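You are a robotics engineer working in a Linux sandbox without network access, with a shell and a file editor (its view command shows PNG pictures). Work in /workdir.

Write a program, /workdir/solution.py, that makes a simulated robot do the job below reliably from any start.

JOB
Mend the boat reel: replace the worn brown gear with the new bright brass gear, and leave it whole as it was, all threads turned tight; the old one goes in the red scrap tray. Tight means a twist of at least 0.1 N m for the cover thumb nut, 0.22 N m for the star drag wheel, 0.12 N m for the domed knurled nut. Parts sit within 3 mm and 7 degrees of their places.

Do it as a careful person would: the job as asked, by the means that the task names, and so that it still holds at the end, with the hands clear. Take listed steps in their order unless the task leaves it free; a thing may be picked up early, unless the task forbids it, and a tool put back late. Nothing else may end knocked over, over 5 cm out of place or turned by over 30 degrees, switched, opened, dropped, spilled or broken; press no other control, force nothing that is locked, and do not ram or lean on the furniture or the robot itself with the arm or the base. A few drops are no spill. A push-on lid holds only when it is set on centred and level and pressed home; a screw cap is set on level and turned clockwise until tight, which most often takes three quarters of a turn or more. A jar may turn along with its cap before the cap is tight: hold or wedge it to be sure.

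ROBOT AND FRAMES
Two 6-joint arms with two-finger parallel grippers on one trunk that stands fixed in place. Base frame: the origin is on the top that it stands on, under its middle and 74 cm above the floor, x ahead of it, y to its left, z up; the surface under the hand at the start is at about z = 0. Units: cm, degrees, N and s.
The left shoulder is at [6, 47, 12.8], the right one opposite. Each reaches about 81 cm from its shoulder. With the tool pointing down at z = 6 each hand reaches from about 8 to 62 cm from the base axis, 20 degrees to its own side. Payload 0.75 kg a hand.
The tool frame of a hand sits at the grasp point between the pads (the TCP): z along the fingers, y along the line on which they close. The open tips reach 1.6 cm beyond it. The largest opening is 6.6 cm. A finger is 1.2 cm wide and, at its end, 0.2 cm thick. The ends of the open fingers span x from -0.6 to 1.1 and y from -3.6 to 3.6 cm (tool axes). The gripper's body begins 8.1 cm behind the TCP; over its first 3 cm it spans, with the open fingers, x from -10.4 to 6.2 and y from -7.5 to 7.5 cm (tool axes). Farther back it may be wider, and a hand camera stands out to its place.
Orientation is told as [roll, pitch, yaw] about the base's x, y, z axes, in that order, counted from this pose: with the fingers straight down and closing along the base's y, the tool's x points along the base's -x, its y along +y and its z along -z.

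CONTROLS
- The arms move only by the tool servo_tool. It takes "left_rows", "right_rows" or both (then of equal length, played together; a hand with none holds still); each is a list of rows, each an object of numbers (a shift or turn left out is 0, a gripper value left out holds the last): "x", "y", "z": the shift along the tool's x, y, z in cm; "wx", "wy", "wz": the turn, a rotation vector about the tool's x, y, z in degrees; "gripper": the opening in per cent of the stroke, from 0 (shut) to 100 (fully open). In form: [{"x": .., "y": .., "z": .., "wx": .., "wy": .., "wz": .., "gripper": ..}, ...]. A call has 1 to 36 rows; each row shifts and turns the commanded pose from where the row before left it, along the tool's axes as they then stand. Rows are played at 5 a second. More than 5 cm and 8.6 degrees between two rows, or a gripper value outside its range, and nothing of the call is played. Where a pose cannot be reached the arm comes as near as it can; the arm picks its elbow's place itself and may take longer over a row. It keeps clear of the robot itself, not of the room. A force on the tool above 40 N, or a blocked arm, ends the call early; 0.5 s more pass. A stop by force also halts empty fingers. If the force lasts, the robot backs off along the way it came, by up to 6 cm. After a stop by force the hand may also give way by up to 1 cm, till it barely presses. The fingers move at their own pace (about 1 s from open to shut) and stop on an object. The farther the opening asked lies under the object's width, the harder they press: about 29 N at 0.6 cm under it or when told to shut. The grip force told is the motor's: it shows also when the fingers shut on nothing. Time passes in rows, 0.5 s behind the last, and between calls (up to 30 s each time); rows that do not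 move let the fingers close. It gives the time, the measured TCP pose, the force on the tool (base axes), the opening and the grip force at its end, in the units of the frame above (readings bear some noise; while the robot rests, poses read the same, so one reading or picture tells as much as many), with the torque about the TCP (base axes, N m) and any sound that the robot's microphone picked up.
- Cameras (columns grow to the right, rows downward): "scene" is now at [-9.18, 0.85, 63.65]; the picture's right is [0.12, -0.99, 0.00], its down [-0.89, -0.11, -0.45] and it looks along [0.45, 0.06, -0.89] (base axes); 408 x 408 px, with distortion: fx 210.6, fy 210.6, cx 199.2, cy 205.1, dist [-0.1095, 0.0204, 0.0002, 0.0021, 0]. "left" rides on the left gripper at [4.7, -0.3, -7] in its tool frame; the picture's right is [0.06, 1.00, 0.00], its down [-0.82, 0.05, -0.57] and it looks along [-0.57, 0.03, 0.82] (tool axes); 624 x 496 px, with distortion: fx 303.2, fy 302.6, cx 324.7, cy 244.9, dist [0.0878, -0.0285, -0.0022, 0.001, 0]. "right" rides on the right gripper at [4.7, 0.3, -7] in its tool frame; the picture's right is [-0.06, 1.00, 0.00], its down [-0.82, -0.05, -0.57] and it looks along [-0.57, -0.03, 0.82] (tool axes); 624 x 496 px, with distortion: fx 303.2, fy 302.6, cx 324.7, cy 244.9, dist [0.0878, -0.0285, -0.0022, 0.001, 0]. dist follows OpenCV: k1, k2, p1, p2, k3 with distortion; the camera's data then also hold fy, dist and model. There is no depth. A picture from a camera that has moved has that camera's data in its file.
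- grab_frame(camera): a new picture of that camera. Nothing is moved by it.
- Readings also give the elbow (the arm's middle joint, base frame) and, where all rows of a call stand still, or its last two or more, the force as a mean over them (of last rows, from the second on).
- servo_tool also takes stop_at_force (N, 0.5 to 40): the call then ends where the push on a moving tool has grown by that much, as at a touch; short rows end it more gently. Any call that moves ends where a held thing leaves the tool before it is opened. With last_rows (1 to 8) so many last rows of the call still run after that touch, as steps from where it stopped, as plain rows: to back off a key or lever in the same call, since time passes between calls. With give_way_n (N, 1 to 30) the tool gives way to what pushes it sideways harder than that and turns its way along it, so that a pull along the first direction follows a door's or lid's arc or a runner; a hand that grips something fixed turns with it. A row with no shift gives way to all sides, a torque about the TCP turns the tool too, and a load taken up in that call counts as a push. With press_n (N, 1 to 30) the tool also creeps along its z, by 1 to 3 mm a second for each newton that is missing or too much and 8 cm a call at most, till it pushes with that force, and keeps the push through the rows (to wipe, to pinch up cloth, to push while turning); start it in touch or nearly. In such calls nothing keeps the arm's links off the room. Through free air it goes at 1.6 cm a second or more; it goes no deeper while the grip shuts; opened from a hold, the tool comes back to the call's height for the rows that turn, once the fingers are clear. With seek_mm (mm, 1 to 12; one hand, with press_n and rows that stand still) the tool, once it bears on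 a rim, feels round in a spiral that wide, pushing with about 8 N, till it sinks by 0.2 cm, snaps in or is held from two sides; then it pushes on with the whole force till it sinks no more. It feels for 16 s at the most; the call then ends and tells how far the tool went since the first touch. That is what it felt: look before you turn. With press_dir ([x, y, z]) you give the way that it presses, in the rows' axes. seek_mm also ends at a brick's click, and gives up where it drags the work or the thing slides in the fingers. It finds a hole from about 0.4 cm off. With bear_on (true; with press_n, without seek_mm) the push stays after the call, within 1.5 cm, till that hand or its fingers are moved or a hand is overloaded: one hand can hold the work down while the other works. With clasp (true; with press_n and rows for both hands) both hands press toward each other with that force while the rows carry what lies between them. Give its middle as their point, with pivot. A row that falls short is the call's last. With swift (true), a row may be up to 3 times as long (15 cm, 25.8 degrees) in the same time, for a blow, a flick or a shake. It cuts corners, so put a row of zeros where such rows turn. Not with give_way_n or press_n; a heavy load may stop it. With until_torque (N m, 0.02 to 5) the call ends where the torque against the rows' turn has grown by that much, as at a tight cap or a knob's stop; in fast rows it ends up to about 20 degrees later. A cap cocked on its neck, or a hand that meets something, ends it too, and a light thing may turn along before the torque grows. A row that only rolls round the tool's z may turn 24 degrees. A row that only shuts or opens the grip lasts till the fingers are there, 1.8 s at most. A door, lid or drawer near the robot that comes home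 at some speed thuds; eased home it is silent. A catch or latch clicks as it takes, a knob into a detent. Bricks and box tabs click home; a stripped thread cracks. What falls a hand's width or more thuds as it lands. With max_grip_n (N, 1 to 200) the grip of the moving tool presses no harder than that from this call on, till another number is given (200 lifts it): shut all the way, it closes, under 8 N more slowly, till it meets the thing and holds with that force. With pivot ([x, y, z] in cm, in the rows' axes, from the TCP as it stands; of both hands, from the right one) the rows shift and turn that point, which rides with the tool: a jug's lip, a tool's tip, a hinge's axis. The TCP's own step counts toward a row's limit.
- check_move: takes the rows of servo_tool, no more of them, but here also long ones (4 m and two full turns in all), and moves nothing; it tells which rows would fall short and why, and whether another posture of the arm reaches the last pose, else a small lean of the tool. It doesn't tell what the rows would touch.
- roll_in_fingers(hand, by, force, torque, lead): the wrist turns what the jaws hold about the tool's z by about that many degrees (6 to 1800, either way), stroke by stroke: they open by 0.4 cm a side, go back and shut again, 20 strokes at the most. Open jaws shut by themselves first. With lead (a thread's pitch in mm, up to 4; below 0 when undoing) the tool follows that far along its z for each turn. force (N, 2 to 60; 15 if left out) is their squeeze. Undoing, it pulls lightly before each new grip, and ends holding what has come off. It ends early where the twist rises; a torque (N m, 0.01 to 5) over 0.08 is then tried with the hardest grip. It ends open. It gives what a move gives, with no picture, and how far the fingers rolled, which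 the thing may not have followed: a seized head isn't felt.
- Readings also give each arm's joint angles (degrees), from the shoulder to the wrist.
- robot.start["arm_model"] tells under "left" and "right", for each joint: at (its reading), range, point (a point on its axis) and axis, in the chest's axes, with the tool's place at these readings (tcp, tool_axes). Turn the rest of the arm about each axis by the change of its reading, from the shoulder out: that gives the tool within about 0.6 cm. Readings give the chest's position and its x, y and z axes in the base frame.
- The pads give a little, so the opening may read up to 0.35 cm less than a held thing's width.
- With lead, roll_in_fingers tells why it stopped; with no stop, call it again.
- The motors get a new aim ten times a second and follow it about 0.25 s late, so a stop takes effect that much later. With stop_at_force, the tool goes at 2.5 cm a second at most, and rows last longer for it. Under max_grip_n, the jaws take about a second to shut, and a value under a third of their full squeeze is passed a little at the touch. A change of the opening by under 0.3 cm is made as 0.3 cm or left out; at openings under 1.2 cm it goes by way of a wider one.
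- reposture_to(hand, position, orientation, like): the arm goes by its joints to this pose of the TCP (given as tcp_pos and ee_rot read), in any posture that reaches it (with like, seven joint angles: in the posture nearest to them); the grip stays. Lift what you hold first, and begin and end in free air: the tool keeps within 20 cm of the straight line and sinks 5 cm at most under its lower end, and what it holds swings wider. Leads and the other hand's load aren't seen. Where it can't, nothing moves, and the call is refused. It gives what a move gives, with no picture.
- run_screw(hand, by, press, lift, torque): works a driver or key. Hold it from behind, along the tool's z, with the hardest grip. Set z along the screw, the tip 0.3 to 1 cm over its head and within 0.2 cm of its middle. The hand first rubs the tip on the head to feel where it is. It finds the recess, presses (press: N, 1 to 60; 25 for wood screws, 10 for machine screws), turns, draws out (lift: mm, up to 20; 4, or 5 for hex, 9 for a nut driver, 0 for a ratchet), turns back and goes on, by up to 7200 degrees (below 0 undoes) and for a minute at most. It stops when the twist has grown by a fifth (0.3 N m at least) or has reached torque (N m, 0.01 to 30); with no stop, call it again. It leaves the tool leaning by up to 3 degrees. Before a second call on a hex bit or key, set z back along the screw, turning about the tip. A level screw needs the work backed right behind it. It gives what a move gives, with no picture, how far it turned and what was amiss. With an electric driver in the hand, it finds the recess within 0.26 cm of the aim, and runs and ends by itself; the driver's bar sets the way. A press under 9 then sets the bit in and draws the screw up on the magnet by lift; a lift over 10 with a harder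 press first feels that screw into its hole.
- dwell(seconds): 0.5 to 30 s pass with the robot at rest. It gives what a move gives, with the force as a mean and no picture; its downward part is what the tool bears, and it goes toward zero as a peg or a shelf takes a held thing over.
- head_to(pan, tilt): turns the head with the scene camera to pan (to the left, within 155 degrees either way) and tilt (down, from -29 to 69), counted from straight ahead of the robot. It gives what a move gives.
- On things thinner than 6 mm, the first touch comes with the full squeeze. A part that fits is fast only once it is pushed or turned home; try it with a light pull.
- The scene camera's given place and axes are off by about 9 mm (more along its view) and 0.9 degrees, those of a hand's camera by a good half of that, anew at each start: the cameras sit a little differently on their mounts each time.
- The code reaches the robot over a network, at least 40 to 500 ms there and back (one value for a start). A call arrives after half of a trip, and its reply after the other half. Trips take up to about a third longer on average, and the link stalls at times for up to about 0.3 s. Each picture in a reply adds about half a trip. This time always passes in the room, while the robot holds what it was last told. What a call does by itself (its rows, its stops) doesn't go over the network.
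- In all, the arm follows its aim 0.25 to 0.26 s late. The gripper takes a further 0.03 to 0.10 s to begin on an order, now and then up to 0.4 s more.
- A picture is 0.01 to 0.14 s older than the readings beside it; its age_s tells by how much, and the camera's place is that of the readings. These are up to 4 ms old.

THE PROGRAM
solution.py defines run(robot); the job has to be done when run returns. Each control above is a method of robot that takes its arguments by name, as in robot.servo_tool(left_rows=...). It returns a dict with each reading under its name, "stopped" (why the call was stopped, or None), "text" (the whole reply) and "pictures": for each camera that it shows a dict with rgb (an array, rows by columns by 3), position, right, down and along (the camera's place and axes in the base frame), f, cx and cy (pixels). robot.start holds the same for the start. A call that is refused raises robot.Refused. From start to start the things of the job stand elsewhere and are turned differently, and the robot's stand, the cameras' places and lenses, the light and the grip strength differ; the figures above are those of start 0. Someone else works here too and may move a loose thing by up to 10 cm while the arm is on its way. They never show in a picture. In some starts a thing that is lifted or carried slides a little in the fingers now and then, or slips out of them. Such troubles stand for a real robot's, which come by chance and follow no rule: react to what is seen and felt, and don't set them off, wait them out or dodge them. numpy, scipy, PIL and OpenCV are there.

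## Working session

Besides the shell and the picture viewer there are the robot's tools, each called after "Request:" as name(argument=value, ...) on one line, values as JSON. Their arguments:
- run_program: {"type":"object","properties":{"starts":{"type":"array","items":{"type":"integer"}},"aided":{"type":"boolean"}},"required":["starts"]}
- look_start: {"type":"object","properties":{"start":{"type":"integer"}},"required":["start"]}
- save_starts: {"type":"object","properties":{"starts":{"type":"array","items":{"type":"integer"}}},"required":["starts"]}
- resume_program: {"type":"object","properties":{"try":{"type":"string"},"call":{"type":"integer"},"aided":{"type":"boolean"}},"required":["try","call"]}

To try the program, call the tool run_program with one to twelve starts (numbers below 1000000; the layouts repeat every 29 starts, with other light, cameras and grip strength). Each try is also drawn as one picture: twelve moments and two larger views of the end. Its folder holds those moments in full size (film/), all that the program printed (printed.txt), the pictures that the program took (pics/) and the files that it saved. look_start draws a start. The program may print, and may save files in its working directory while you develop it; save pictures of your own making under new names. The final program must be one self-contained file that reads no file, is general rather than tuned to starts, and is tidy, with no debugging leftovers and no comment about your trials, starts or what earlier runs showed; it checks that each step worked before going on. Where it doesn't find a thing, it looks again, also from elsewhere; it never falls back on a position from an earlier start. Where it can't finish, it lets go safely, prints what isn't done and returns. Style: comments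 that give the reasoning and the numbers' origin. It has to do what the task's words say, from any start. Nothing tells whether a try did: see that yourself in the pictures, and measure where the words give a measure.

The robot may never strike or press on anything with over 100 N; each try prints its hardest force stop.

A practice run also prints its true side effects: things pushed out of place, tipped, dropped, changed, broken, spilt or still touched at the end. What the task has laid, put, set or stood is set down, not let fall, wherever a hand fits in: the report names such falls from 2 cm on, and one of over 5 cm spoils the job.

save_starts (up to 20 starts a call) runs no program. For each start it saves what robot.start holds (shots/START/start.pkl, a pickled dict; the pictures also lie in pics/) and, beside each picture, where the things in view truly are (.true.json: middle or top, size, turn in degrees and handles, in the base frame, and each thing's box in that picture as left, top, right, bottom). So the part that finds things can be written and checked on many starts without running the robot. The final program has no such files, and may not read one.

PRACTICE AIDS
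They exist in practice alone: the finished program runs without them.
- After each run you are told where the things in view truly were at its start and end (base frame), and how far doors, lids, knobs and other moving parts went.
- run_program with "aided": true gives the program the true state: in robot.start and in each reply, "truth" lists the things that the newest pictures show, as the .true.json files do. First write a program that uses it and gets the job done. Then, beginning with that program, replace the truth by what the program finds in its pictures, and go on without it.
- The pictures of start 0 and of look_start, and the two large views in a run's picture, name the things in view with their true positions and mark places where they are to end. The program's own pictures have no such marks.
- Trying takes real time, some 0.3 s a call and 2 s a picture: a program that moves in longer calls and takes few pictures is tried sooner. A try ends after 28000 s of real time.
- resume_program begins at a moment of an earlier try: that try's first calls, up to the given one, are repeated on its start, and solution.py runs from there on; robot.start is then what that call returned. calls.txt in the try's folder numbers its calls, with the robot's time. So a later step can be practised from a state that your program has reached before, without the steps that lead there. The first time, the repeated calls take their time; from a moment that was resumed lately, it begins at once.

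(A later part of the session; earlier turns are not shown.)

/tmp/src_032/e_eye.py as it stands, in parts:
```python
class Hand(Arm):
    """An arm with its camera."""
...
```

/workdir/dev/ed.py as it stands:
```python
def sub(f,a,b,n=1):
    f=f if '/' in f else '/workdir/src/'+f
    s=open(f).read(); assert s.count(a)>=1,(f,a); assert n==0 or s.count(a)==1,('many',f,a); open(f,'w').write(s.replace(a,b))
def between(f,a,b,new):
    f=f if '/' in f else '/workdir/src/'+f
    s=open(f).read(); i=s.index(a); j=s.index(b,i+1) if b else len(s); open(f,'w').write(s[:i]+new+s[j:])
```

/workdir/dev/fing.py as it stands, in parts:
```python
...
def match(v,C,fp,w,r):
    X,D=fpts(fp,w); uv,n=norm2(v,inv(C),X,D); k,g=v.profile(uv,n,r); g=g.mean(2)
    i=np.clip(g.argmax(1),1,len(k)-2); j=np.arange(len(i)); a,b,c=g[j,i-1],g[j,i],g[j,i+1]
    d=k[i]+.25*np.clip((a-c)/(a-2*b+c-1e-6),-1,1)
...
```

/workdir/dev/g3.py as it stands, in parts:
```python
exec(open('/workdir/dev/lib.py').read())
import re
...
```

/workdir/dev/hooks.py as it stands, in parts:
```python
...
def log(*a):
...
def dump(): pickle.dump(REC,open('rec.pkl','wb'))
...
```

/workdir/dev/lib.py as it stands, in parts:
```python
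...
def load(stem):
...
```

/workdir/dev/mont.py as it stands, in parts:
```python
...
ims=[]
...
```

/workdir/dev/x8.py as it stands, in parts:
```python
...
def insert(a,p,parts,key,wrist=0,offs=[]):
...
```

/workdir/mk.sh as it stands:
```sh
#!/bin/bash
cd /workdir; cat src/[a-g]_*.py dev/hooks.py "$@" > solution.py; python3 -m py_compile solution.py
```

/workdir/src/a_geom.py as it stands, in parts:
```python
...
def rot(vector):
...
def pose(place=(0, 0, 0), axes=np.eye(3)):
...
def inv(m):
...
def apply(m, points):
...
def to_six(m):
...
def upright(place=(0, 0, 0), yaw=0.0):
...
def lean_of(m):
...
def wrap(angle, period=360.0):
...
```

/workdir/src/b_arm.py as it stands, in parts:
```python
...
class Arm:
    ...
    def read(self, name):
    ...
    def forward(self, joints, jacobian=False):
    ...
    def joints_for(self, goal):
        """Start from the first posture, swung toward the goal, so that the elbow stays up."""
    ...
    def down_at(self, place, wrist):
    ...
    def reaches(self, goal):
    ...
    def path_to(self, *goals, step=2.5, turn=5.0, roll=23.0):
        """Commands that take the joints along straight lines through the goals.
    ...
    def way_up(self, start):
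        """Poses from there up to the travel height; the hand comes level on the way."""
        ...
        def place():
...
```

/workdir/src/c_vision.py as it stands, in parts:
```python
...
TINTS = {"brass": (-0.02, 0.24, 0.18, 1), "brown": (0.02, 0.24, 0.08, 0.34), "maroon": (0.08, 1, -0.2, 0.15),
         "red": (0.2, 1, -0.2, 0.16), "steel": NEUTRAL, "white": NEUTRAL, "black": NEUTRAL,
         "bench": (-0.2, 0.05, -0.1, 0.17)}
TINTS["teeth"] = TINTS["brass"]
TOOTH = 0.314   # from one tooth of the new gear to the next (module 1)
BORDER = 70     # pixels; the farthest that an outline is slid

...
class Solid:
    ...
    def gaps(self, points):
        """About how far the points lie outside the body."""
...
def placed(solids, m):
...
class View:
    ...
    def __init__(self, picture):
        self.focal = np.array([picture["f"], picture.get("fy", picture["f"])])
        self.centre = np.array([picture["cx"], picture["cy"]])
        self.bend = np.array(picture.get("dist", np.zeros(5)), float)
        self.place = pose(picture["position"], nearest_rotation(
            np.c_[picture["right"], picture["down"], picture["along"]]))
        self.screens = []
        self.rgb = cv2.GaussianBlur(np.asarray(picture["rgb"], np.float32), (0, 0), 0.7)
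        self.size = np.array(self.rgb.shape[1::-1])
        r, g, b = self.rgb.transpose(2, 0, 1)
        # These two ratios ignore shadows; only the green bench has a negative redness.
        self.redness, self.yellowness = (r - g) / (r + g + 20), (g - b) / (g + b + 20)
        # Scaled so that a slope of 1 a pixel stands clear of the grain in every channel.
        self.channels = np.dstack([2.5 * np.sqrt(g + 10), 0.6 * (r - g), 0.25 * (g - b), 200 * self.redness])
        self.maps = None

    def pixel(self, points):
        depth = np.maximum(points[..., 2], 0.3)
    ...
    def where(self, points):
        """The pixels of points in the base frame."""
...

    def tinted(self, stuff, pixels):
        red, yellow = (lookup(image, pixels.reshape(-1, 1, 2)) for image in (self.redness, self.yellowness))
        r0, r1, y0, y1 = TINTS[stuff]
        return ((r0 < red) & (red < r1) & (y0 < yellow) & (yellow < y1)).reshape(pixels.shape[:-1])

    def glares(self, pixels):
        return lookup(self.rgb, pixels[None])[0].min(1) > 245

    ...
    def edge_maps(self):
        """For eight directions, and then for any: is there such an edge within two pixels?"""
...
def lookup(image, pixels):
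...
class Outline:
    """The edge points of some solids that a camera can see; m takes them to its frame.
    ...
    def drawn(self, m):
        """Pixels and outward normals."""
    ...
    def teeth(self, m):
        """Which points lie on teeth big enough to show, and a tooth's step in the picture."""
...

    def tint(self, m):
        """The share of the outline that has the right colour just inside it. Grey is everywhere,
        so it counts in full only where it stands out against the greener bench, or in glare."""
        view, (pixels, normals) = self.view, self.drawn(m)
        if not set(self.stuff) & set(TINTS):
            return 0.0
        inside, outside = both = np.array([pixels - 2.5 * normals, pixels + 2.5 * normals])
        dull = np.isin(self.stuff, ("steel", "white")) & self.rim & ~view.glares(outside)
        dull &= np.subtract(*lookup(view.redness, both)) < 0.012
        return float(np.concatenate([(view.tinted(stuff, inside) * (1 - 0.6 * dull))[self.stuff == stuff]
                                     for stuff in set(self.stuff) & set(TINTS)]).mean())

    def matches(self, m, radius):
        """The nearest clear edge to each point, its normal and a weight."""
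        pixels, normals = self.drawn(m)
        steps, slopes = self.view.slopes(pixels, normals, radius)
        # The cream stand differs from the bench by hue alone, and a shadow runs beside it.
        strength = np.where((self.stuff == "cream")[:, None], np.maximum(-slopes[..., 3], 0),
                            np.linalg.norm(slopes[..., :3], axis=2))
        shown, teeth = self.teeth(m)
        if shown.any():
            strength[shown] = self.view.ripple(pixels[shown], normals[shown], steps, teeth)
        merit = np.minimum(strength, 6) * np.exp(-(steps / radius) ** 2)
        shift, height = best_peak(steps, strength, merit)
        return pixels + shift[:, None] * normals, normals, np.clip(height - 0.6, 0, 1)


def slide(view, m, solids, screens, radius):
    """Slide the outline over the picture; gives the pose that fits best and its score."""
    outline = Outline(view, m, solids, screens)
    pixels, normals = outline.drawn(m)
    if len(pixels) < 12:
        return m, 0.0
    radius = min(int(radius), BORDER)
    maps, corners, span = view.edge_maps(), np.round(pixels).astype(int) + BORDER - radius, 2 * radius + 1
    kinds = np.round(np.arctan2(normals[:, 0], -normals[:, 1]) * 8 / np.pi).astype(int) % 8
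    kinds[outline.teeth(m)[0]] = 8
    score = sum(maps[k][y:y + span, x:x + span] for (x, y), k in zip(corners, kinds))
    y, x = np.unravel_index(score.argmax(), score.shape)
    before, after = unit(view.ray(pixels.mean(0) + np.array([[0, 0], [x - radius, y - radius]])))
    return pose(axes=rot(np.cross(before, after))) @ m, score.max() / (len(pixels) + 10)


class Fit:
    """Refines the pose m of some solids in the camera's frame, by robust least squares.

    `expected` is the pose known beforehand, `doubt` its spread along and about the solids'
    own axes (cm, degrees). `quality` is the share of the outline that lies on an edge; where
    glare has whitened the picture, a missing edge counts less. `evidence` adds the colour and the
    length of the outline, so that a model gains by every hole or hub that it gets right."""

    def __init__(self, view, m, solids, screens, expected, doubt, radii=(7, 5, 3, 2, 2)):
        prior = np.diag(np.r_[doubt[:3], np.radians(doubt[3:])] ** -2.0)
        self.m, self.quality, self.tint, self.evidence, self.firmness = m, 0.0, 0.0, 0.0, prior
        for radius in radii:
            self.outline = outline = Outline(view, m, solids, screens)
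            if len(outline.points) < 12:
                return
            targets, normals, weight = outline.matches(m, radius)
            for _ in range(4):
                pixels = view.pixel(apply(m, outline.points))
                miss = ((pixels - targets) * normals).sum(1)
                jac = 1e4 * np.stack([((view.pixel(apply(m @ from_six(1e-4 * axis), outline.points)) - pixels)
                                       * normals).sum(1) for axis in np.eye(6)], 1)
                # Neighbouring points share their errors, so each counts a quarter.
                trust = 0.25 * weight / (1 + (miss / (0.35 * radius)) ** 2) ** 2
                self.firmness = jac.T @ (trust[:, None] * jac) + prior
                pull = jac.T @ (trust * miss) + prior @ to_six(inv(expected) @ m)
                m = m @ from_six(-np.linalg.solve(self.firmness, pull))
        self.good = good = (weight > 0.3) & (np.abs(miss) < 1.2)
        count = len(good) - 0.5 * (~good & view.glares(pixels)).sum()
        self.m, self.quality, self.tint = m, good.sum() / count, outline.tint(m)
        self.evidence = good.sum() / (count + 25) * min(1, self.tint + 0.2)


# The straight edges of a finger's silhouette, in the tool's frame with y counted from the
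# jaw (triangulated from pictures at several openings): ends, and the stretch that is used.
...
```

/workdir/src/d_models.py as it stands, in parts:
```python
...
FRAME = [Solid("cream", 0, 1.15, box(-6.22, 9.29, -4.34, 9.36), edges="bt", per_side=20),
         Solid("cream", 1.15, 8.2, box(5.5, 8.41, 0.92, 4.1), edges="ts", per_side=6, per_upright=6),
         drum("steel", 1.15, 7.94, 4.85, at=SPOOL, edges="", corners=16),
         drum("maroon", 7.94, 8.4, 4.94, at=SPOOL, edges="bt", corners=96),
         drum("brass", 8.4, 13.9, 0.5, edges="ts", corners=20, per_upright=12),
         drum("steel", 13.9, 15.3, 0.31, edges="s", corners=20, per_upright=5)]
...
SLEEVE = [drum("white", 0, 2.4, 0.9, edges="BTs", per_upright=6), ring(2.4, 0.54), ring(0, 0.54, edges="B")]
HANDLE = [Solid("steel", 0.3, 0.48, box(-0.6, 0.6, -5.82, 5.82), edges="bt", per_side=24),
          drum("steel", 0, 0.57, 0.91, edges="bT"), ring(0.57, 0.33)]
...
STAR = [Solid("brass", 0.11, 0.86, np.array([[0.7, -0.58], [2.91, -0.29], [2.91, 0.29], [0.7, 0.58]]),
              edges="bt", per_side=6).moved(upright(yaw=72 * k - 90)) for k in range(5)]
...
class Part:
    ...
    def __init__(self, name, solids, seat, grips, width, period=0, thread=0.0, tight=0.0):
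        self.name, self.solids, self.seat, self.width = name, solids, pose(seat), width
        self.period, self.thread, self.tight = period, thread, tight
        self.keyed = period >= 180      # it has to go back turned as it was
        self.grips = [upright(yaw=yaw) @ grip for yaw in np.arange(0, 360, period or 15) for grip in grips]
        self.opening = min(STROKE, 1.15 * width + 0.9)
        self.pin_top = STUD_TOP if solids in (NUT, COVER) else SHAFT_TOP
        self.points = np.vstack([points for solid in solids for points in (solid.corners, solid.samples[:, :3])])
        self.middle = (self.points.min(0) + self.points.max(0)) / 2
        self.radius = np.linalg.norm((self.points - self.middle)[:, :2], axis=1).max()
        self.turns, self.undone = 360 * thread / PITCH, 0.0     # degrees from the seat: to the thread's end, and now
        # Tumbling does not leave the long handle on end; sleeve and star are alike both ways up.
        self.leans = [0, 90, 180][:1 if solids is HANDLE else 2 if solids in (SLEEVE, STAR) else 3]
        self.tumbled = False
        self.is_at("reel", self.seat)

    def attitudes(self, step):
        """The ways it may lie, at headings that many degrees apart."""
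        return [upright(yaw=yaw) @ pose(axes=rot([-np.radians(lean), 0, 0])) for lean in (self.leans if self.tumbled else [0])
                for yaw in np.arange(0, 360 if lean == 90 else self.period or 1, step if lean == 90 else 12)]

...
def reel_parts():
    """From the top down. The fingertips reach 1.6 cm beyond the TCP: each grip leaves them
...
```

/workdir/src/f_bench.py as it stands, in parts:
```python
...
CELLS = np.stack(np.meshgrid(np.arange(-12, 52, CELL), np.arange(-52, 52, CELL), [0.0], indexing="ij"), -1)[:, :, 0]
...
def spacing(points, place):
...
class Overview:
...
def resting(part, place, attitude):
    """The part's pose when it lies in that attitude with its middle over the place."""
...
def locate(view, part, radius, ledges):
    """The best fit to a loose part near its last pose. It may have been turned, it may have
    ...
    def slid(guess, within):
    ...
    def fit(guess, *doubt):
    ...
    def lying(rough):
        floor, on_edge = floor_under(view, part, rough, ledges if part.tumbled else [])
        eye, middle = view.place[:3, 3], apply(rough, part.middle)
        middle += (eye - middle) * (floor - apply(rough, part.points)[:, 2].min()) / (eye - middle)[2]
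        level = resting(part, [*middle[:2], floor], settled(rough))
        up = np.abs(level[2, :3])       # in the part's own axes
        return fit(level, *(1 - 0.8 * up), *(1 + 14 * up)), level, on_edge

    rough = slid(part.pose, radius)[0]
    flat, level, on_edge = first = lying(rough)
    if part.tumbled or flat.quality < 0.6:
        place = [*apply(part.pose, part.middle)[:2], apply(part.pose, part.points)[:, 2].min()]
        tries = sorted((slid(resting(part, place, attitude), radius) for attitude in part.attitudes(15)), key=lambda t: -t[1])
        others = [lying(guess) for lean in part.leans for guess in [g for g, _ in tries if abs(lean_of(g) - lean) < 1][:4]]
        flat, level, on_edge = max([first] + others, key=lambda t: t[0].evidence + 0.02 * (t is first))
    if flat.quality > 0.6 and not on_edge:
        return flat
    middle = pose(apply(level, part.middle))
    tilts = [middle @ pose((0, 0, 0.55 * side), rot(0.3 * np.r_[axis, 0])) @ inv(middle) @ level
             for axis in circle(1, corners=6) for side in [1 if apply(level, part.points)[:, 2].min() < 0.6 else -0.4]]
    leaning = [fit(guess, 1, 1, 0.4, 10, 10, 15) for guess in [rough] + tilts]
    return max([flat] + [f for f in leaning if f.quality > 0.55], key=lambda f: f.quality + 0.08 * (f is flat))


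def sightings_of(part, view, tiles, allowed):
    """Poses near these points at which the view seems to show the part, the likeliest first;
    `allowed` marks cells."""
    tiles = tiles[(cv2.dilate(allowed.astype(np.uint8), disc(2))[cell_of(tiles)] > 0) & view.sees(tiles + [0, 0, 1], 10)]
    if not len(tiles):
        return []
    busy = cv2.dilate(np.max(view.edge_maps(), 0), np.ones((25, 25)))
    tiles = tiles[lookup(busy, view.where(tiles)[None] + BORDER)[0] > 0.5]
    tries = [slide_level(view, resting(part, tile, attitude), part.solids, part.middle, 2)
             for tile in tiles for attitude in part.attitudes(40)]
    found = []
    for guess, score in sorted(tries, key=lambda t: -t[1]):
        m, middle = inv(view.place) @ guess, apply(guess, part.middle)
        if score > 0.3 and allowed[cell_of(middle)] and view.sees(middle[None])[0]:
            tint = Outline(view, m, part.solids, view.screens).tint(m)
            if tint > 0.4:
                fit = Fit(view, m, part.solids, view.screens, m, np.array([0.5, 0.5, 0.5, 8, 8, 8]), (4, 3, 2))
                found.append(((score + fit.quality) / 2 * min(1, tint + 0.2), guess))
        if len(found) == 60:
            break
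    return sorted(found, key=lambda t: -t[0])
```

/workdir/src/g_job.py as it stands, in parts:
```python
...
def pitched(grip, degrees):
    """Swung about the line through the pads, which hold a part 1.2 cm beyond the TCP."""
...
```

```bash
cd /workdir && cat > /tmp/e2.py <<'EOF'
import sys; sys.path.insert(0,'/workdir/dev')
from ed import *
between('c_vision.py','    def tint(self, m):','    def matches(self','''    def tint(self, m):
        """The share of the outline that has the right colour just inside it. Much in the room is
        grey, so a grey rim counts in full only where it stands out against something else."""
        view, (pixels, normals) = self.view, self.drawn(m)
        inside, outside = pixels - 2.5 * normals, pixels + 3.5 * normals
        dull = np.isin(self.stuff, GREYS) & self.rim & view.tinted("steel", outside) & ~view.glares(outside)
        right = [(view.tinted(stuff, inside) * (1 - 0.6 * dull))[self.stuff == stuff] for stuff in set(self.stuff) & set(TINTS)]
        return float(np.concatenate(right).mean()) if right else 0.0

''')
sub('c_vision.py','''TINTS["teeth"] = TINTS["brass"]
''','''TINTS["teeth"] = TINTS["brass"]
GREYS = ("steel", "white")
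''')
sub('c_vision.py','''        self.maps = None

    def pixel''','''        self.maps, self.colours = None, {}
        # Grey things are 0.04 redder than the bench, unless glare has whitened it.
        bright = g > 0.7 * np.percentile(g[::4, ::4], 75)
        bench = np.percentile(cv2.blur(self.redness, (5, 5))[bright][::9], 20)
        self.least_grey = min(bench + 0.02, 0.005) if np.median(g[bright][::9]) < 235 else -1

    def pixel''')
between('c_vision.py','    def tinted(self','    def glares','''    def colour_map(self, stuff):
        if stuff not in self.colours:
            (r0, r1, y0, y1), red, yellow = TINTS[stuff], self.redness, self.yellowness
            right = (r0 < red) & (red < r1) & (y0 < yellow) & (yellow < y1)
            if stuff in GREYS:
                right &= cv2.blur(red, (3, 3)) > self.least_grey
            self.colours[stuff] = np.pad(right.astype(np.float32), BORDER, "edge")
        return self.colours[stuff]

    def tinted(self, stuff, pixels):
        return lookup(self.colour_map(stuff), pixels.reshape(-1, 1, 2) + BORDER).reshape(pixels.shape[:-1]) > 0.5

''')
between('c_vision.py','    maps, corners, span = view.edge_maps()','    y, x = np.unravel_index','''    span = 2 * radius + 1

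    def total(images, points):
        corners = np.round(points).astype(int) + BORDER - radius
        return sum(image[y:y + span, x:x + span] for image, (x, y) in zip(images, corners))

    kinds = np.round(np.arctan2(normals[:, 0], -normals[:, 1]) * 8 / np.pi).astype(int) % 8
    kinds[outline.teeth(m)[0]] = 8
    score = total([view.edge_maps()[kind] for kind in kinds], pixels)
    probes = np.flatnonzero(np.isin(outline.stuff, list(TINTS)))[::3]
    score *= np.minimum(1, 0.3 + total(map(view.colour_map, outline.stuff[probes]), (pixels - 2.5 * normals)[probes]) / max(len(probes), 1))
''')
between('f_bench.py','            tint = Outline(view','        if len(found) == 60','''            fit = Fit(view, m, part.solids, view.screens, m, np.array([0.5, 0.5, 0.5, 8, 8, 8]), (4, 3, 2))
            if fit.tint > 0.4:
                found.append(((score + fit.quality * min(1, fit.tint + 0.2)) / 2, guess))
''')
EOF
python3 /tmp/e2.py; cat > dev/t_search.py <<'EOF'
exec(open('/workdir/dev/lib.py').read())
import re,time
KEYS={'domed nut':'domed','handle':'twin','star drag wheel':'star','spacer sleeve':'sleeve','far thumb nut':'thumb','near thumb nut':'thumb','cover':'case','worn gear':'worn','new gear':'bright'}
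P={p.name:p for p in reel_parts()}
for run in sys.argv[1:]:
  for d in glob.glob(f'runs/{run}'):
    seen=0
    for l in open(d+'/log.txt'):
        m=re.match(r'\[\d+\] search (.*) (p\d+) ',l)
        if not m: continue
        seen+=1
        if seen>14: break
        part=P[m[1]]; part.tumbled=True; v=load(d+'/'+m[2]); reel=v.d['reel']
        tiles=CELLS[::6,::6].reshape(-1,3)+[0,0,.4]
        for solid in placed(FRAME,reel):
            tops=np.c_[tiles[:,:2],np.full(len(tiles),solid.corners[:,2].max())]
            tiles=np.where((solid.gaps(tops)<0.05)[:,None],np.maximum(tiles,tops),tiles)
        v.screens=v.screens+placed(FRAME,inv(v.place)@reel); t=time.time()
        F=sightings_of(part,v,tiles,spacing(CELLS,0)>7); T=np.array([t['centre'] for t in v.d['truth'] if 'centre' in t and KEYS[part.name] in t['name']]+[[99,99,0]])
        out=[]
        for s,g in F:
            c=apply(g,part.middle)
            if all(spacing(c,o[1])>2 for o in out): out.append((s,c,lean_of(g)))
        print(d[5:],m[2],part.name[:8],f'{time.time()-t:.1f}s',len(T)-1,' | '.join(f"{s:.2f} {c[0]:.0f},{c[1]:.0f} L{l:.0f} {'OK' if spacing(T,c).min()<2.2 else 'x'}" for s,c,l in out[:3]))
EOF
python3 dev/t_search.py 037_start28
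```

```text
037_start28 p0861 cover 83.2s 1 0.89 8,29 L0 OK | 0.76 20,22 L180 x | 0.69 20,5 L180 x
037_start28 p0891 near thu 4.2s 2 0.56 -14,-51 L90 x | 0.53 -2,-57 L90 x | 0.52 -15,-54 L90 x
037_start28 p0914 spacer s 7.2s 1 0.78 17,-3 L90 x | 0.78 18,35 L90 x | 0.70 14,22 L90 OK
037_start28 p0924 spacer s 3.2s 1 0.59 18,-3 L90 x | 0.56 28,2 L90 x | 0.51 14,-45 L90 x
037_start28 p0932 spacer s 3.1s 1 0.61 51,-22 L90 x | 0.54 50,2 L90 x | 0.53 29,3 L90 x
037_start28 p0935 spacer s 2.8s 1 0.59 14,22 L90 OK | 0.58 28,2 L90 x | 0.58 14,18 L90 x
037_start28 p0943 far thum 5.8s 2 0.62 15,23 L90 x | 0.59 17,26 L90 OK | 0.57 51,-27 L90 x
037_start28 p0951 far thum 6.7s 2 0.63 15,16 L90 x | 0.62 16,1 L90 x | 0.61 15,21 L90 x
037_start28 p0959 far thum 7.3s 2 0.73 17,26 L90 OK | 0.63 24,8 L90 x | 0.61 52,-27 L90 x
037_start28 p0967 far thum 7.5s 2 0.62 16,8 L90 x | 0.62 55,-25 L90 x | 0.61 17,26 L90 OK
037_start28 p0977 domed nu 6.0s 1 0.92 8,15 L180 OK | 0.61 11,18 L90 x | 0.49 19,18 L90 x
```

```bash
cd /workdir && python3 dev/mont.py /tmp/m.png 2 1 runs/037_start28/p0914.png runs/037_start28/p0943.png
```

```text
(no output)
```

View /tmp/m.png

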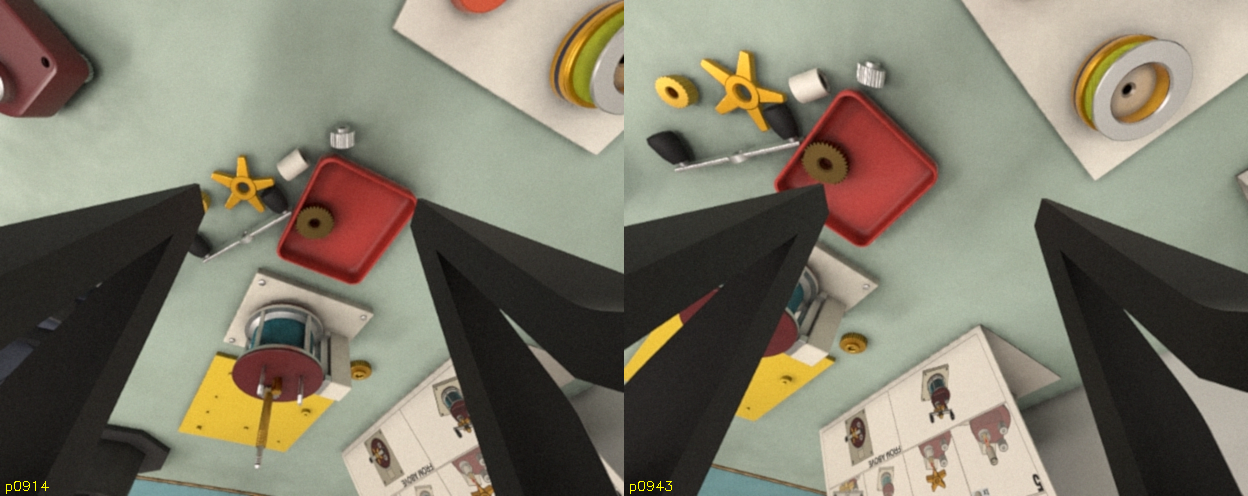

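```bash
cd /workdir && cat > /tmp/e3.py <<'EOF'
import sys; sys.path.insert(0,'/workdir/dev')
from ed import *
sub('c_vision.py','(view.tinted(stuff, inside) * (1 - 0.6 * dull))[self.stuff == stuff]','(view.tinted(stuff, inside) & ~dull)[self.stuff == stuff]')
sub('c_vision.py','so a grey rim counts in full only where','so a grey rim counts only where')
sub('f_bench.py','''            if fit.tint > 0.4:
                found.append(((score + fit.quality * min(1, fit.tint + 0.2)) / 2, guess))
''','''            found.append(((score + fit.quality) / 2 * min(1, fit.tint + 0.2), guess))
''')
sub('/workdir/dev/t_search.py',"spacing(CELLS,0)>7","(spacing(CELLS,0)>7)&(spacing(CELLS,(15,0,0))<33)")
sub('/workdir/dev/t_search.py',"if seen>14: break","if seen>14 or 'cover' in m[1]: continue")
EOF
python3 /tmp/e3.py; python3 dev/t_search.py 037_start28; python3 dev/t_search.py '032_start*' '035_start*'
```

```text
037_start28 p0891 near thu 3.0s 2 0.44 -6,20 L90 x | 0.44 8,10 L0 x | 0.38 -7,18 L90 x
037_start28 p0914 spacer s 4.6s 1 0.78 17,-3 L90 x | 0.69 16,0 L90 x | 0.68 14,22 L90 OK
037_start28 p0924 spacer s 2.1s 1 0.49 18,-3 L90 x | 0.39 21,-5 L90 x | 0.34 28,2 L90 x
037_start28 p0932 spacer s 1.8s 1 0.37 26,-3 L90 x | 0.35 29,3 L90 x | 0.18 17,-7 L90 x
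037_start28 p0935 spacer s 2.1s 1 0.59 14,22 L90 OK | 0.51 14,18 L90 x | 0.43 28,2 L90 x
037_start28 p0943 far thum 4.1s 2 0.59 17,26 L90 OK | 0.51 15,23 L90 x | 0.44 15,18 L90 x
037_start28 p0951 far thum 5.1s 2 0.55 16,1 L90 x | 0.50 16,-3 L90 x | 0.48 15,16 L90 x
037_start28 p0959 far thum 5.7s 2 0.73 17,26 L90 OK | 0.53 16,-3 L90 x | 0.50 16,2 L90 x
037_start28 p0967 far thum 5.4s 2 0.61 17,26 L90 OK | 0.57 16,3 L90 x | 0.54 16,8 L90 x
037_start28 p0977 domed nu 4.2s 1 0.92 8,15 L180 OK | 0.61 11,18 L90 x | 0.49 19,18 L90 x
032_start12 p1033 star dra 5.6s 0 0.35 25,-15 L90 x | 0.33 28,-15 L90 x | 0.32 22,-15 L90 x
032_start12 p1036 star dra 2.4s 0 
032_start12 p1039 star dra 3.0s 0 0.58 29,-13 L90 x | 0.58 23,-14 L90 x | 0.56 27,-14 L90 x
032_start12 p1051 star dra 5.4s 0 0.34 24,-15 L90 x | 0.33 28,-15 L90 x | 0.33 31,-15 L90 x
032_start12 p1054 star dra 2.3s 0 
032_start12 p1057 star dra 3.6s 0 0.56 30,-14 L90 x | 0.54 24,-14 L90 x | 0.53 34,-14 L90 x
032_start12 p1069 star dra 5.9s 0 0.34 23,-15 L90 x | 0.34 29,-15 L90 x | 0.25 20,-17 L90 x
032_start12 p1072 star dra 2.4s 0 
032_start12 p1075 star dra 3.6s 0 0.57 30,-13 L90 x | 0.56 34,-14 L90 x | 0.55 27,-13 L90 x
032_start12 p1087 star dra 5.8s 0 0.35 29,-15 L90 x | 0.34 25,-15 L90 x | 0.34 23,-15 L90 x
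032_start12 p1090 star dra 2.5s 0 
032_start12 p1093 star dra 3.7s 0 0.57 27,-14 L90 x | 0.55 24,-14 L90 x | 0.54 34,-14 L90 x
032_start12 p1105 star dra 5.9s 0 0.35 23,-15 L90 x | 0.35 29,-15 L90 x | 0.32 32,-15 L90 x
032_start2 p0768 new gear 4.2s 1 0.58 16,-20 L90 x | 0.38 22,-16 L90 x | 0.38 28,12 L0 x
032_start2 p0771 new gear 2.5s 1 0.73 15,-13 L180 OK | 0.47 18,-20 L90 x | 0.40 16,-20 L90 x
032_start2 p0774 new gear 2.6s 1 0.78 14,-13 L180 OK | 0.53 23,-15 L90 x | 0.52 16,-21 L90 x
032_start2 p0786 new gear 4.1s 1 0.63 15,-13 L0 OK | 0.48 15,-20 L90 x | 0.44 28,12 L0 x
032_start2 p0789 new gear 2.7s 1 0.80 15,-13 L180 OK | 0.55 22,-20 L90 x | 0.55 18,-20 L90 x
032_start2 p0907 near thu 4.2s 2 0.63 18,-20 L90 x | 0.58 31,-9 L90 x | 0.55 22,11 L90 x
032_start2 p0910 near thu 1.9s 2 0.56 18,-28 L90 OK | 0.54 16,-21 L180 x | 0.48 14,-7 L90 x
032_start2 p0913 near thu 0.6s 2 0.52 18,-22 L90 x | 0.41 17,-28 L90 OK | 0.25 22,-21 L90 x
032_start2 p0924 near thu 2.6s 2 0.68 13,0 L0 x | 0.58 18,10 L0 x | 0.55 14,2 L90 x
032_start2 p0933 near thu 4.5s 2 0.65 34,-20 L90 x | 0.63 17,9 L0 x | 0.61 37,-18 L90 x
032_start2 p0936 near thu 2.6s 2 0.66 17,9 L0 x | 0.59 16,6 L90 x | 0.55 36,3 L90 x
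032_start2 p0939 near thu 2.5s 2 0.66 17,9 L0 x | 0.62 13,-1 L0 x | 0.59 16,5 L90 x
032_start2 p0954 near thu 0.0s 2 
032_start2 p0957 near thu 0.0s 2 
032_start27 p0593 worn gea 3.1s 1 0.71 9,-0 L0 OK | 0.49 6,-10 L180 x | 0.05 28,-5 L90 x
032_start3 p0247 star dra 7.9s 1 0.55 13,-13 L90 x | 0.55 12,-24 L90 x | 0.54 12,-21 L90 x
032_start3 p0250 star dra 3.9s 1 
032_start3 p0253 star dra 4.5s 1 0.29 16,-10 L90 x | 0.28 18,-9 L90 x
032_start3 p0265 star dra 8.7s 1 0.56 12,-12 L90 x | 0.55 12,-24 L90 x | 0.53 13,-14 L90 x
032_start3 p0268 star dra 3.7s 1 
032_start3 p0271 star dra 4.4s 1 0.28 16,-10 L90 x
032_start3 p0283 star dra 8.8s 1 0.58 12,-24 L90 x | 0.55 12,-12 L90 x | 0.54 12,-22 L90 x
032_start3 p0286 star dra 3.5s 1 
032_start3 p0289 star dra 4.3s 1 0.28 16,-9 L90 x
032_start3 p0301 star dra 8.2s 1 0.56 12,-12 L90 x | 0.55 12,-24 L90 x | 0.54 12,-22 L90 x
032_start3 p0304 star dra 3.9s 1 
032_start3 p0307 star dra 4.4s 1 0.27 16,-10 L90 x | 0.24 18,-10 L90 x
032_start3 p0319 star dra 8.5s 1 0.56 13,-12 L90 x | 0.55 12,-24 L90 x | 0.52 13,-17 L90 x
032_start3 p0322 star dra 3.7s 1 
032_start25 p1224 handle 10.7s 1 0.77 11,-7 L0 OK | 0.60 17,-10 L0 x | 0.42 18,28 L0 x
```

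```bash
cd /workdir && nproc && cat > /tmp/e4.py <<'EOF'
import sys; sys.path.insert(0,'/workdir/dev')
from ed import *
between('d_models.py','        # Tumbling does not leave','        self.tumbled = False','''        # Sleeve and star are alike both ways up; the star does not stay on edge, nor the handle on its knobs.
        self.leans = [0, 90, 180][:1 if solids is STAR else 2 if solids in (SLEEVE, HANDLE) else 3]
''')
sub('d_models.py','rot([-np.radians(lean), 0, 0])','rot([0, np.radians(lean), 0])')
between('f_bench.py','        tries = sorted((slid(resting','        others = ','''        tries = sorted((slid(resting(part, place, attitude), radius) for attitude in part.attitudes(15)), key=lambda t: -t[1])
''')
EOF
python3 /tmp/e4.py; cat > dev/t_locate.py <<'EOF'
exec(open('/workdir/dev/lib.py').read())
import re,time
from multiprocessing import Pool
cv2.setNumThreads(1)
KEYS={'domed nut':'domed','handle':'twin','star drag wheel':'star','spacer sleeve':'sleeve','far thumb nut':'thumb','near thumb nut':'thumb','cover':'case','worn gear':'worn','new gear':'bright'}
def one(a):
    d,pic,name,xy=a; part={p.name:p for p in reel_parts()}[name]; v=load(d+'/'+pic); reel=v.d['reel']
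    T=[t for t in v.d['truth'] or [] if 'centre' in t and KEYS[name] in t['name']]
    t=min(T,key=lambda t:spacing(np.array(t['centre']),np.r_[xy,0]),default=None)
    real=t is not None and spacing(np.array(t['centre']),np.r_[xy,0])<3
    if real: xy=np.array(t['centre'][:2])
    part.tumbled=(not real) or t['tilt']>45 or TUMBLE
    part.pose=resting(part,[*xy,0.4],upright(yaw=t['yaw']+90 if real else 0))
    ledges=placed(FRAME,reel); v.screens=v.screens+placed(ledges,inv(v.place)); t0=time.time()
    f=locate(v,part,3,ledges); m=v.place@f.m; c=apply(m,part.middle)
    return d[5:],pic,name,real,f.quality,f.tint,f.evidence,spacing(c,np.r_[xy,0]),lean_of(m),t['tilt'] if real else -1,time.time()-t0
TUMBLE='-t' in sys.argv
A=[]
for run in sys.argv[1:]:
  for d in sorted(glob.glob(f'runs/{run}')):
    for l in open(d+'/log.txt'):
        m=re.match(r'\[\d+\] onbench (p\d+) (.*?) [\d.]+ \[\s*(\S+)\s+(\S+)',l)
        if m and os.path.exists(f'{d}/{m[1]}.pkl'): A.append((d,m[1],m[2],np.array([float(m[3]),float(m[4])])))
R=Pool(os.cpu_count()).map(one,A,4); pickle.dump(R,open('/tmp/R.pkl','wb'))
for name in KEYS:
    r=np.array([x[4:7]+x[-1:] for x in R if x[2]==name and x[3] and 'start2'!=x[0][4:]])
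    if len(r): print(name,len(r),'q',np.percentile(r[:,0],[2,50]),'tint',np.percentile(r[:,1],[2,50]),'ev',np.percentile(r[:,2],[2,50]),'t',r[:,3].max().round(1))
n=0
for x in R:
    alike=x[2] in('spacer sleeve','star drag wheel'); dl=abs(wrap(x[8]-x[9],180 if alike else 360))
    if not x[3] and x[4]>.45 or x[3] and (x[6]<.42 or x[7]>2 or dl>9):
        n+=1
        if n<60: print(x[0],x[1],x[2][:9],'real' if x[3] else 'FALSE','q%.2f t%.2f e%.2f d%.1f L%.0f/%d'%x[4:10])
EOF
OMP_NUM_THREADS=1 OPENBLAS_NUM_THREADS=1 python3 dev/t_locate.py '032_start*' '03[567]_start*'
```

```text
2
domed nut 35 q [0.85 0.95] tint [0.92 1.  ] ev [0.53 0.61] t 0.7
handle 36 q [0.75 0.88] tint [0.98 1.  ] ev [0.62 0.73] t 0.4
star drag wheel 37 q [0.61 0.79] tint [0.91 1.  ] ev [0.51 0.66] t 0.3
spacer sleeve 30 q [0.83 0.89] tint [0.97 1.  ] ev [0.62 0.67] t 0.2
far thumb nut 30 q [0.68 0.8 ] tint [0.71 0.73] ev [0.45 0.54] t 0.2
near thumb nut 30 q [0.71 0.81] tint [0.7  0.73] ev [0.46 0.56] t 0.1
cover 40 q [0.7  0.82] tint [0.74 0.88] ev [0.63 0.75] t 0.9
worn gear 25 q [0.7  0.76] tint [0.67 0.81] ev [0.53 0.61] t 0.3
new gear 40 q [0.68 0.78] tint [1. 1.] ev [0.53 0.6 ] t 0.4
032_start17 p0797 far thumb real q0.62 t0.71 e0.40 d1.2 L0/0
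032_start2 p0451 spacer sl real q0.00 t1.00 e0.00 d2.9 L0/0
032_start2 p0533 far thumb real q0.70 t0.60 e0.38 d1.0 L0/0
032_start2 p0610 near thum real q0.56 t1.00 e0.35 d1.1 L19/0
032_start2 p0763 new gear real q0.68 t0.50 e0.37 d1.1 L0/0
032_start2 p0900 near thum real q0.59 t0.92 e0.38 d0.9 L5/0
032_start2 p0902 near thum real q0.35 t0.79 e0.22 d1.0 L0/0
032_start2 p0919 near thum FALSE q0.91 t0.34 e0.35 d2.6 L90/-1
032_start2 p0928 near thum FALSE q0.80 t0.71 e0.55 d3.3 L90/-1
032_start2 p0949 near thum FALSE q0.83 t0.37 e0.28 d3.4 L0/-1
032_start2 p0968 near thum FALSE q0.65 t0.85 e0.47 d0.4 L90/-1
032_start2 p0994 near thum FALSE q0.77 t0.71 e0.52 d2.4 L90/-1
032_start2 p1003 near thum FALSE q0.86 t0.84 e0.66 d2.3 L90/-1
032_start25 p1219 handle FALSE q0.82 t0.96 e0.71 d5.4 L0/-1
032_start9 p0583 new gear real q0.71 t1.00 e0.55 d2.2 L0/0
032_start9 p0585 new gear real q0.86 t1.00 e0.66 d2.1 L0/0
035_start28 p0689 near thum FALSE q0.46 t0.71 e0.25 d1.6 L90/-1
037_start28 p0888 cover real q0.57 t0.74 e0.48 d0.7 L0/19
037_start28 p0917 spacer sl FALSE q0.61 t0.52 e0.23 d1.4 L90/-1
037_start28 p0927 spacer sl FALSE q0.58 t0.10 e0.13 d0.5 L97/-1
037_start28 p0938 spacer sl FALSE q0.65 t0.00 e0.10 d0.5 L0/-1
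037_start28 p0946 far thumb FALSE q0.76 t0.36 e0.32 d3.1 L106/-1
037_start28 p0954 far thumb FALSE q0.68 t0.34 e0.28 d1.4 L104/-1
037_start28 p0980 domed nut real q0.94 t1.00 e0.68 d0.5 L165/180
037_start28 p1011 domed nut real q0.98 t1.00 e0.61 d0.3 L3/180
```

```bash
cd /workdir && python3 dev/mont.py /tmp/m.png 3 0.7 runs/032_start2/p0451.png runs/032_start2/p0902.png runs/032_start2/p0774.png; grep -n "p0451\|p0763\|p077[14]\|p0902" runs/032_start2/log.txt | cut -c1-200
```

```text
86:[451] onbench p0451 spacer sleeve 0.11 [  8.55 -12.18  -0.    -0.01   0.    -6.29] TRUE [7.5, -11.6, 1.2] y-95 t0
160:[763] onbench p0763 new gear 0.71 [ 14.48 -12.72  -0.03  -0.11  -0.07   0.19] TRUE [13.5, -12.2, 0.8] y-55 t0
163:[771] search new gear p0771 [] TRUE [13.5, -12.2, 0.8] y-55 t0
164:[774] search new gear p0774 [] TRUE [13.5, -12.2, 0.8] y-55 t0
198:[902] onbench p0902 near thumb nut 0.26 [ 17.16 -27.96  -0.02   0.05   0.01 -78.64] TRUE [9.3, -17.2, 0.7] y-134 t0 [16.3, -27.5, 0.7] y-178 t0
```

View /tmp/m.png

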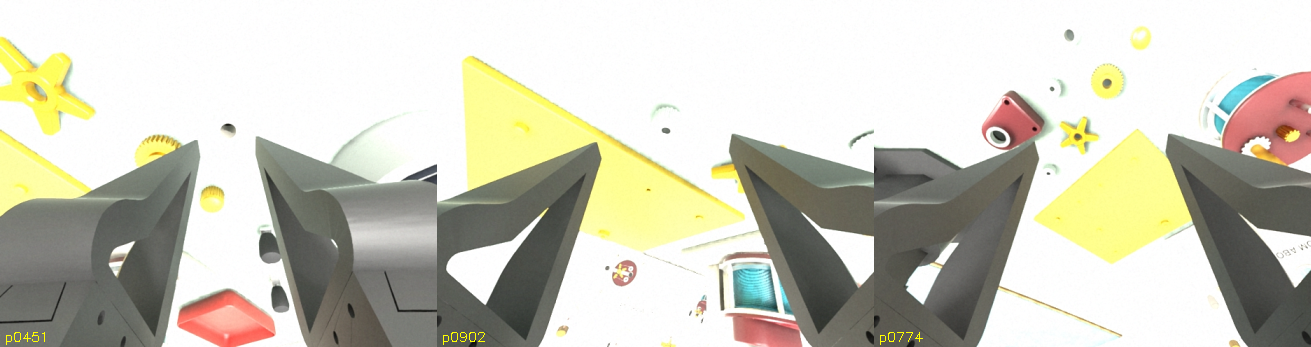

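```bash
cd /workdir && cat > /tmp/e5.py <<'EOF'
import sys; sys.path.insert(0,'/workdir/dev')
from ed import *
between('f_bench.py','    rough = slid(part.pose, radius)[0]','    middle = pose(apply(level','''    rough = slid(part.pose, radius)[0]
    found = [lying(part.pose), lying(rough)]
    if part.tumbled or found[1][0].quality < 0.6:
        place = [*apply(part.pose, part.middle)[:2], apply(part.pose, part.points)[:, 2].min()]
        tries = sorted((slid(resting(part, place, attitude), radius) for attitude in part.attitudes(15)), key=lambda t: -t[1])
        found += [lying(guess) for lean in part.leans for guess in [g for g, _ in tries if abs(lean_of(g) - lean) < 1][:4]]
    flat, level, on_edge = max(found, key=lambda t: t[0].evidence + 0.01 * (t is found[0]))
    if (flat.quality > 0.6 or view.washed_out) and not on_edge:
        return flat
''')
sub('c_vision.py','''        self.least_grey = min(bench + 0.02, 0.005) if np.median(g[bright][::9]) < 235 else -1
''','''        self.washed_out = np.median(g[bright][::9]) > 235
        self.least_grey = -1 if self.washed_out else min(bench + 0.02, 0.005)
''')
sub('c_vision.py','(count + 25)','(count + 60)')
sub('c_vision.py','len(good) - 0.5 * (~good','len(good) - 0.65 * (~good')
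sub('/workdir/dev/t_locate.py','x[6]<.42','x[6]<.25')
sub('/workdir/dev/t_locate.py',"if real: xy=np.array(t['centre'][:2])","if real and t['tilt']>45: xy=np.array(t['centre'][:2])")
EOF
python3 /tmp/e5.py; export OMP_NUM_THREADS=1 OPENBLAS_NUM_THREADS=1; python3 dev/t_locate.py '032_start2' | tail -n +1;  time python3 dev/t_locate.py -t '032_start1*' '032_start2?' '03[567]_start*'
```

```text
032_start2 p0451 spacer sl real q0.25 t1.00 e0.09 d0.0 L0/0
032_start2 p0610 near thum real q0.50 t0.77 e0.21 d0.5 L0/0
032_start2 p0900 near thum real q0.52 t0.92 e0.20 d0.2 L0/0
032_start2 p0902 near thum real q0.41 t0.79 e0.15 d0.0 L0/0
032_start2 p0919 near thum FALSE q0.92 t0.34 e0.26 d2.6 L90/-1
032_start2 p0928 near thum FALSE q0.80 t0.71 e0.42 d3.3 L90/-1
032_start2 p0949 near thum FALSE q0.83 t0.37 e0.17 d3.4 L0/-1
032_start2 p0968 near thum FALSE q0.70 t0.85 e0.35 d0.4 L90/-1
032_start2 p0994 near thum FALSE q0.78 t0.71 e0.39 d2.4 L90/-1
032_start2 p1003 near thum FALSE q0.86 t0.84 e0.50 d2.3 L90/-1
domed nut 28 q [0.71 0.95] tint [0.91 1.  ] ev [0.38 0.41] t 0.6
handle 29 q [0.75 0.87] tint [0.98 1.  ] ev [0.5  0.58] t 1.0
star drag wheel 31 q [0.66 0.8 ] tint [0.9 1. ] ev [0.44 0.53] t 0.5
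spacer sleeve 24 q [0.84 0.89] tint [0.97 1.  ] ev [0.47 0.49] t 0.5
far thumb nut 24 q [0.69 0.8 ] tint [0.71 0.73] ev [0.33 0.39] t 0.5
near thumb nut 24 q [0.73 0.8 ] tint [0.71 0.73] ev [0.34 0.4 ] t 0.7
cover 34 q [0.68 0.82] tint [0.74 0.88] ev [0.55 0.67] t 1.7
worn gear 23 q [0.71 0.77] tint [0.66 0.81] ev [0.43 0.52] t 0.8
new gear 33 q [0.69 0.78] tint [0.98 1.  ] ev [0.39 0.46] t 0.9
032_start10 p1196 domed nut real q0.71 t0.98 e0.38 d0.1 L180/0
032_start14 p0636 new gear real q0.78 t0.94 e0.41 d0.1 L168/13
032_start17 p0588 new gear real q0.75 t1.00 e0.39 d0.1 L167/13
032_start17 p1182 domed nut real q0.75 t0.87 e0.40 d0.1 L180/0
032_start25 p1219 handle FALSE q0.82 t0.96 e0.60 d5.4 L0/-1
032_start28 p1265 domed nut real q0.76 t0.98 e0.41 d0.1 L180/0
035_start28 p0561 domed nut real q0.70 t0.95 e0.38 d0.1 L180/0
035_start28 p0689 near thum FALSE q0.46 t0.71 e0.16 d1.6 L90/-1
037_start28 p0888 cover real q0.58 t0.74 e0.44 d0.4 L0/19
037_start28 p0917 spacer sl FALSE q0.61 t0.52 e0.14 d1.4 L90/-1
037_start28 p0927 spacer sl FALSE q0.65 t0.00 e0.07 d0.4 L0/-1
037_start28 p0938 spacer sl FALSE q0.65 t0.00 e0.07 d0.5 L0/-1
037_start28 p0946 far thumb FALSE q0.76 t0.36 e0.24 d3.1 L106/-1
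037_start28 p0954 far thumb FALSE q0.68 t0.34 e0.21 d1.4 L104/-1
037_start28 p0972 far thumb FALSE q0.45 t1.00 e0.19 d0.9 L180/-1
037_start28 p0980 domed nut real q0.94 t1.00 e0.49 d0.5 L165/180
037_start28 p1011 domed nut real q0.98 t1.00 e0.40 d0.3 L3/180
real	1m20.165s
user	2m19.599s
sys	0m4.449s
```

```bash
cd /workdir && cat > /tmp/e6.py <<'EOF'
import sys; sys.path.insert(0,'/workdir/dev')
from ed import *
between('c_vision.py','        count = len(good) - 0.65','# The straight edges of a finger','''        counted, marks = 1 - 0.65 * (~good & view.glares(pixels)), 1 + 2 * np.isin(outline.stuff, ("ring", "hub"))
        self.m, self.quality, self.tint = m, good.sum() / counted.sum(), outline.tint(m)
        self.evidence = marks @ good / (marks @ counted + 30) * min(1, self.tint + 0.3)


''')
sub('c_vision.py','''`evidence` adds the colour and the
    length of the outline, so that a model gains by every hole or hub that it gets right."""''','''`evidence` adds the colour and the
    outline's length, and counts holes and hubs threefold: they tell which way up a part lies."""''')
sub('f_bench.py',"t[0].evidence + 0.01 * (t is found[0])","t[0].evidence + 0.01 * (t is found[0]) + 0.03 * t[1][2, 2]")
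sub('/workdir/dev/t_locate.py','x[6]<.25','x[6]<.42')
EOF
python3 /tmp/e6.py; export OMP_NUM_THREADS=1 OPENBLAS_NUM_THREADS=1; python3 dev/t_locate.py -t '032_start1*' '032_start2?' '03[567]_start*'
```

```text
domed nut 28 q [0.86 0.95] tint [0.91 1.  ] ev [0.51 0.57] t 0.5
handle 29 q [0.75 0.88] tint [0.98 1.  ] ev [0.59 0.71] t 1.2
star drag wheel 31 q [0.67 0.8 ] tint [0.91 1.  ] ev [0.5  0.65] t 0.7
spacer sleeve 24 q [0.84 0.89] tint [0.97 1.  ] ev [0.6  0.65] t 0.6
far thumb nut 24 q [0.69 0.8 ] tint [0.71 0.73] ev [0.58 0.64] t 0.5
near thumb nut 24 q [0.73 0.8 ] tint [0.71 0.73] ev [0.58 0.64] t 0.5
cover 34 q [0.69 0.82] tint [0.74 0.88] ev [0.57 0.75] t 1.6
worn gear 23 q [0.7  0.77] tint [0.66 0.81] ev [0.75 0.81] t 0.8
new gear 33 q [0.68 0.78] tint [1. 1.] ev [0.48 0.6 ] t 1.0
032_start25 p1219 handle FALSE q0.82 t0.96 e0.70 d5.4 L0/-1
037_start28 p0888 cover real q0.58 t0.74 e0.44 d0.4 L0/19
037_start28 p0917 spacer sl FALSE q0.75 t0.67 e0.61 d0.6 L95/-1
037_start28 p0927 spacer sl FALSE q0.65 t0.00 e0.14 d0.4 L0/-1
037_start28 p0938 spacer sl FALSE q0.65 t0.00 e0.17 d0.5 L0/-1
037_start28 p0946 far thumb FALSE q0.76 t0.36 e0.41 d3.1 L106/-1
037_start28 p0954 far thumb FALSE q0.68 t0.34 e0.33 d1.4 L104/-1
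037_start28 p0962 far thumb FALSE q0.61 t0.23 e0.33 d4.4 L90/-1
037_start28 p0972 far thumb FALSE q0.46 t0.27 e0.31 d0.0 L90/-1
037_start28 p0980 domed nut real q0.94 t1.00 e0.69 d0.5 L165/180
037_start28 p1011 domed nut real q0.98 t1.00 e0.57 d0.3 L3/180
```

```bash
cd /workdir && cat > dev/t_check.py <<'EOF'
def run(robot):
    h=Hand(robot,'left')
    def rows_for(path):
        rows=[]; aim=h.aim
        for j in path:
            s=to_six(inv(h.forward(aim))@h.forward(j)); s[3:]=np.degrees(s[3:]); aim=j
            rows.append(dict(zip(("x","y","z","wx","wy","wz"),map(float,s))))
        return rows
    def chk(tag,g,full=False):
        p=h.path_to(*h.way_up(g)[::-1][:1],g,step=15,turn=30,roll=60); t=time.time()
        try: r=robot.check_move(left_rows=rows_for(p))
        except robot.Refused as e: print(tag,'REF',e); return
        w=apply(g,(0,0,-20))
        print(tag,len(p),'%.1fs'%(time.time()-t),h.reaches(g),'wr-sh %.0f wr-post %.0f'%(spacing(w,h.shoulder),spacing(w,0)),np.degrees(h.joints_for(g)).round(),r['text'][:200 if full else 130].replace('\n',' '), {k:v for k,v in r.items() if k!='text'} if full else '')
    chk('ok',h.down_at([20,20,2],0),True)
    chk('post',h.down_at([-4,0,2],0),True)
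    for r in (7,9,11):
        for w in (0,90,160): chk(f'post r{r} w{w}',h.down_at([r,0,2],w))
    for r in (7,9):
        for w in (0,160): chk(f'post y{r} w{w}',h.down_at([0,r,2],w))
    for d in (20,26,32):
        for w,s in ((0,45),(0,-45),(90,45),(120,45),(120,-45)): chk(f'sh d{d} w{w} s{s}',pitched(h.down_at([6+d*.5,47-d*.866,2],w),s))
EOF
./mk.sh dev/t_check.py
```

```text
(no output)
```

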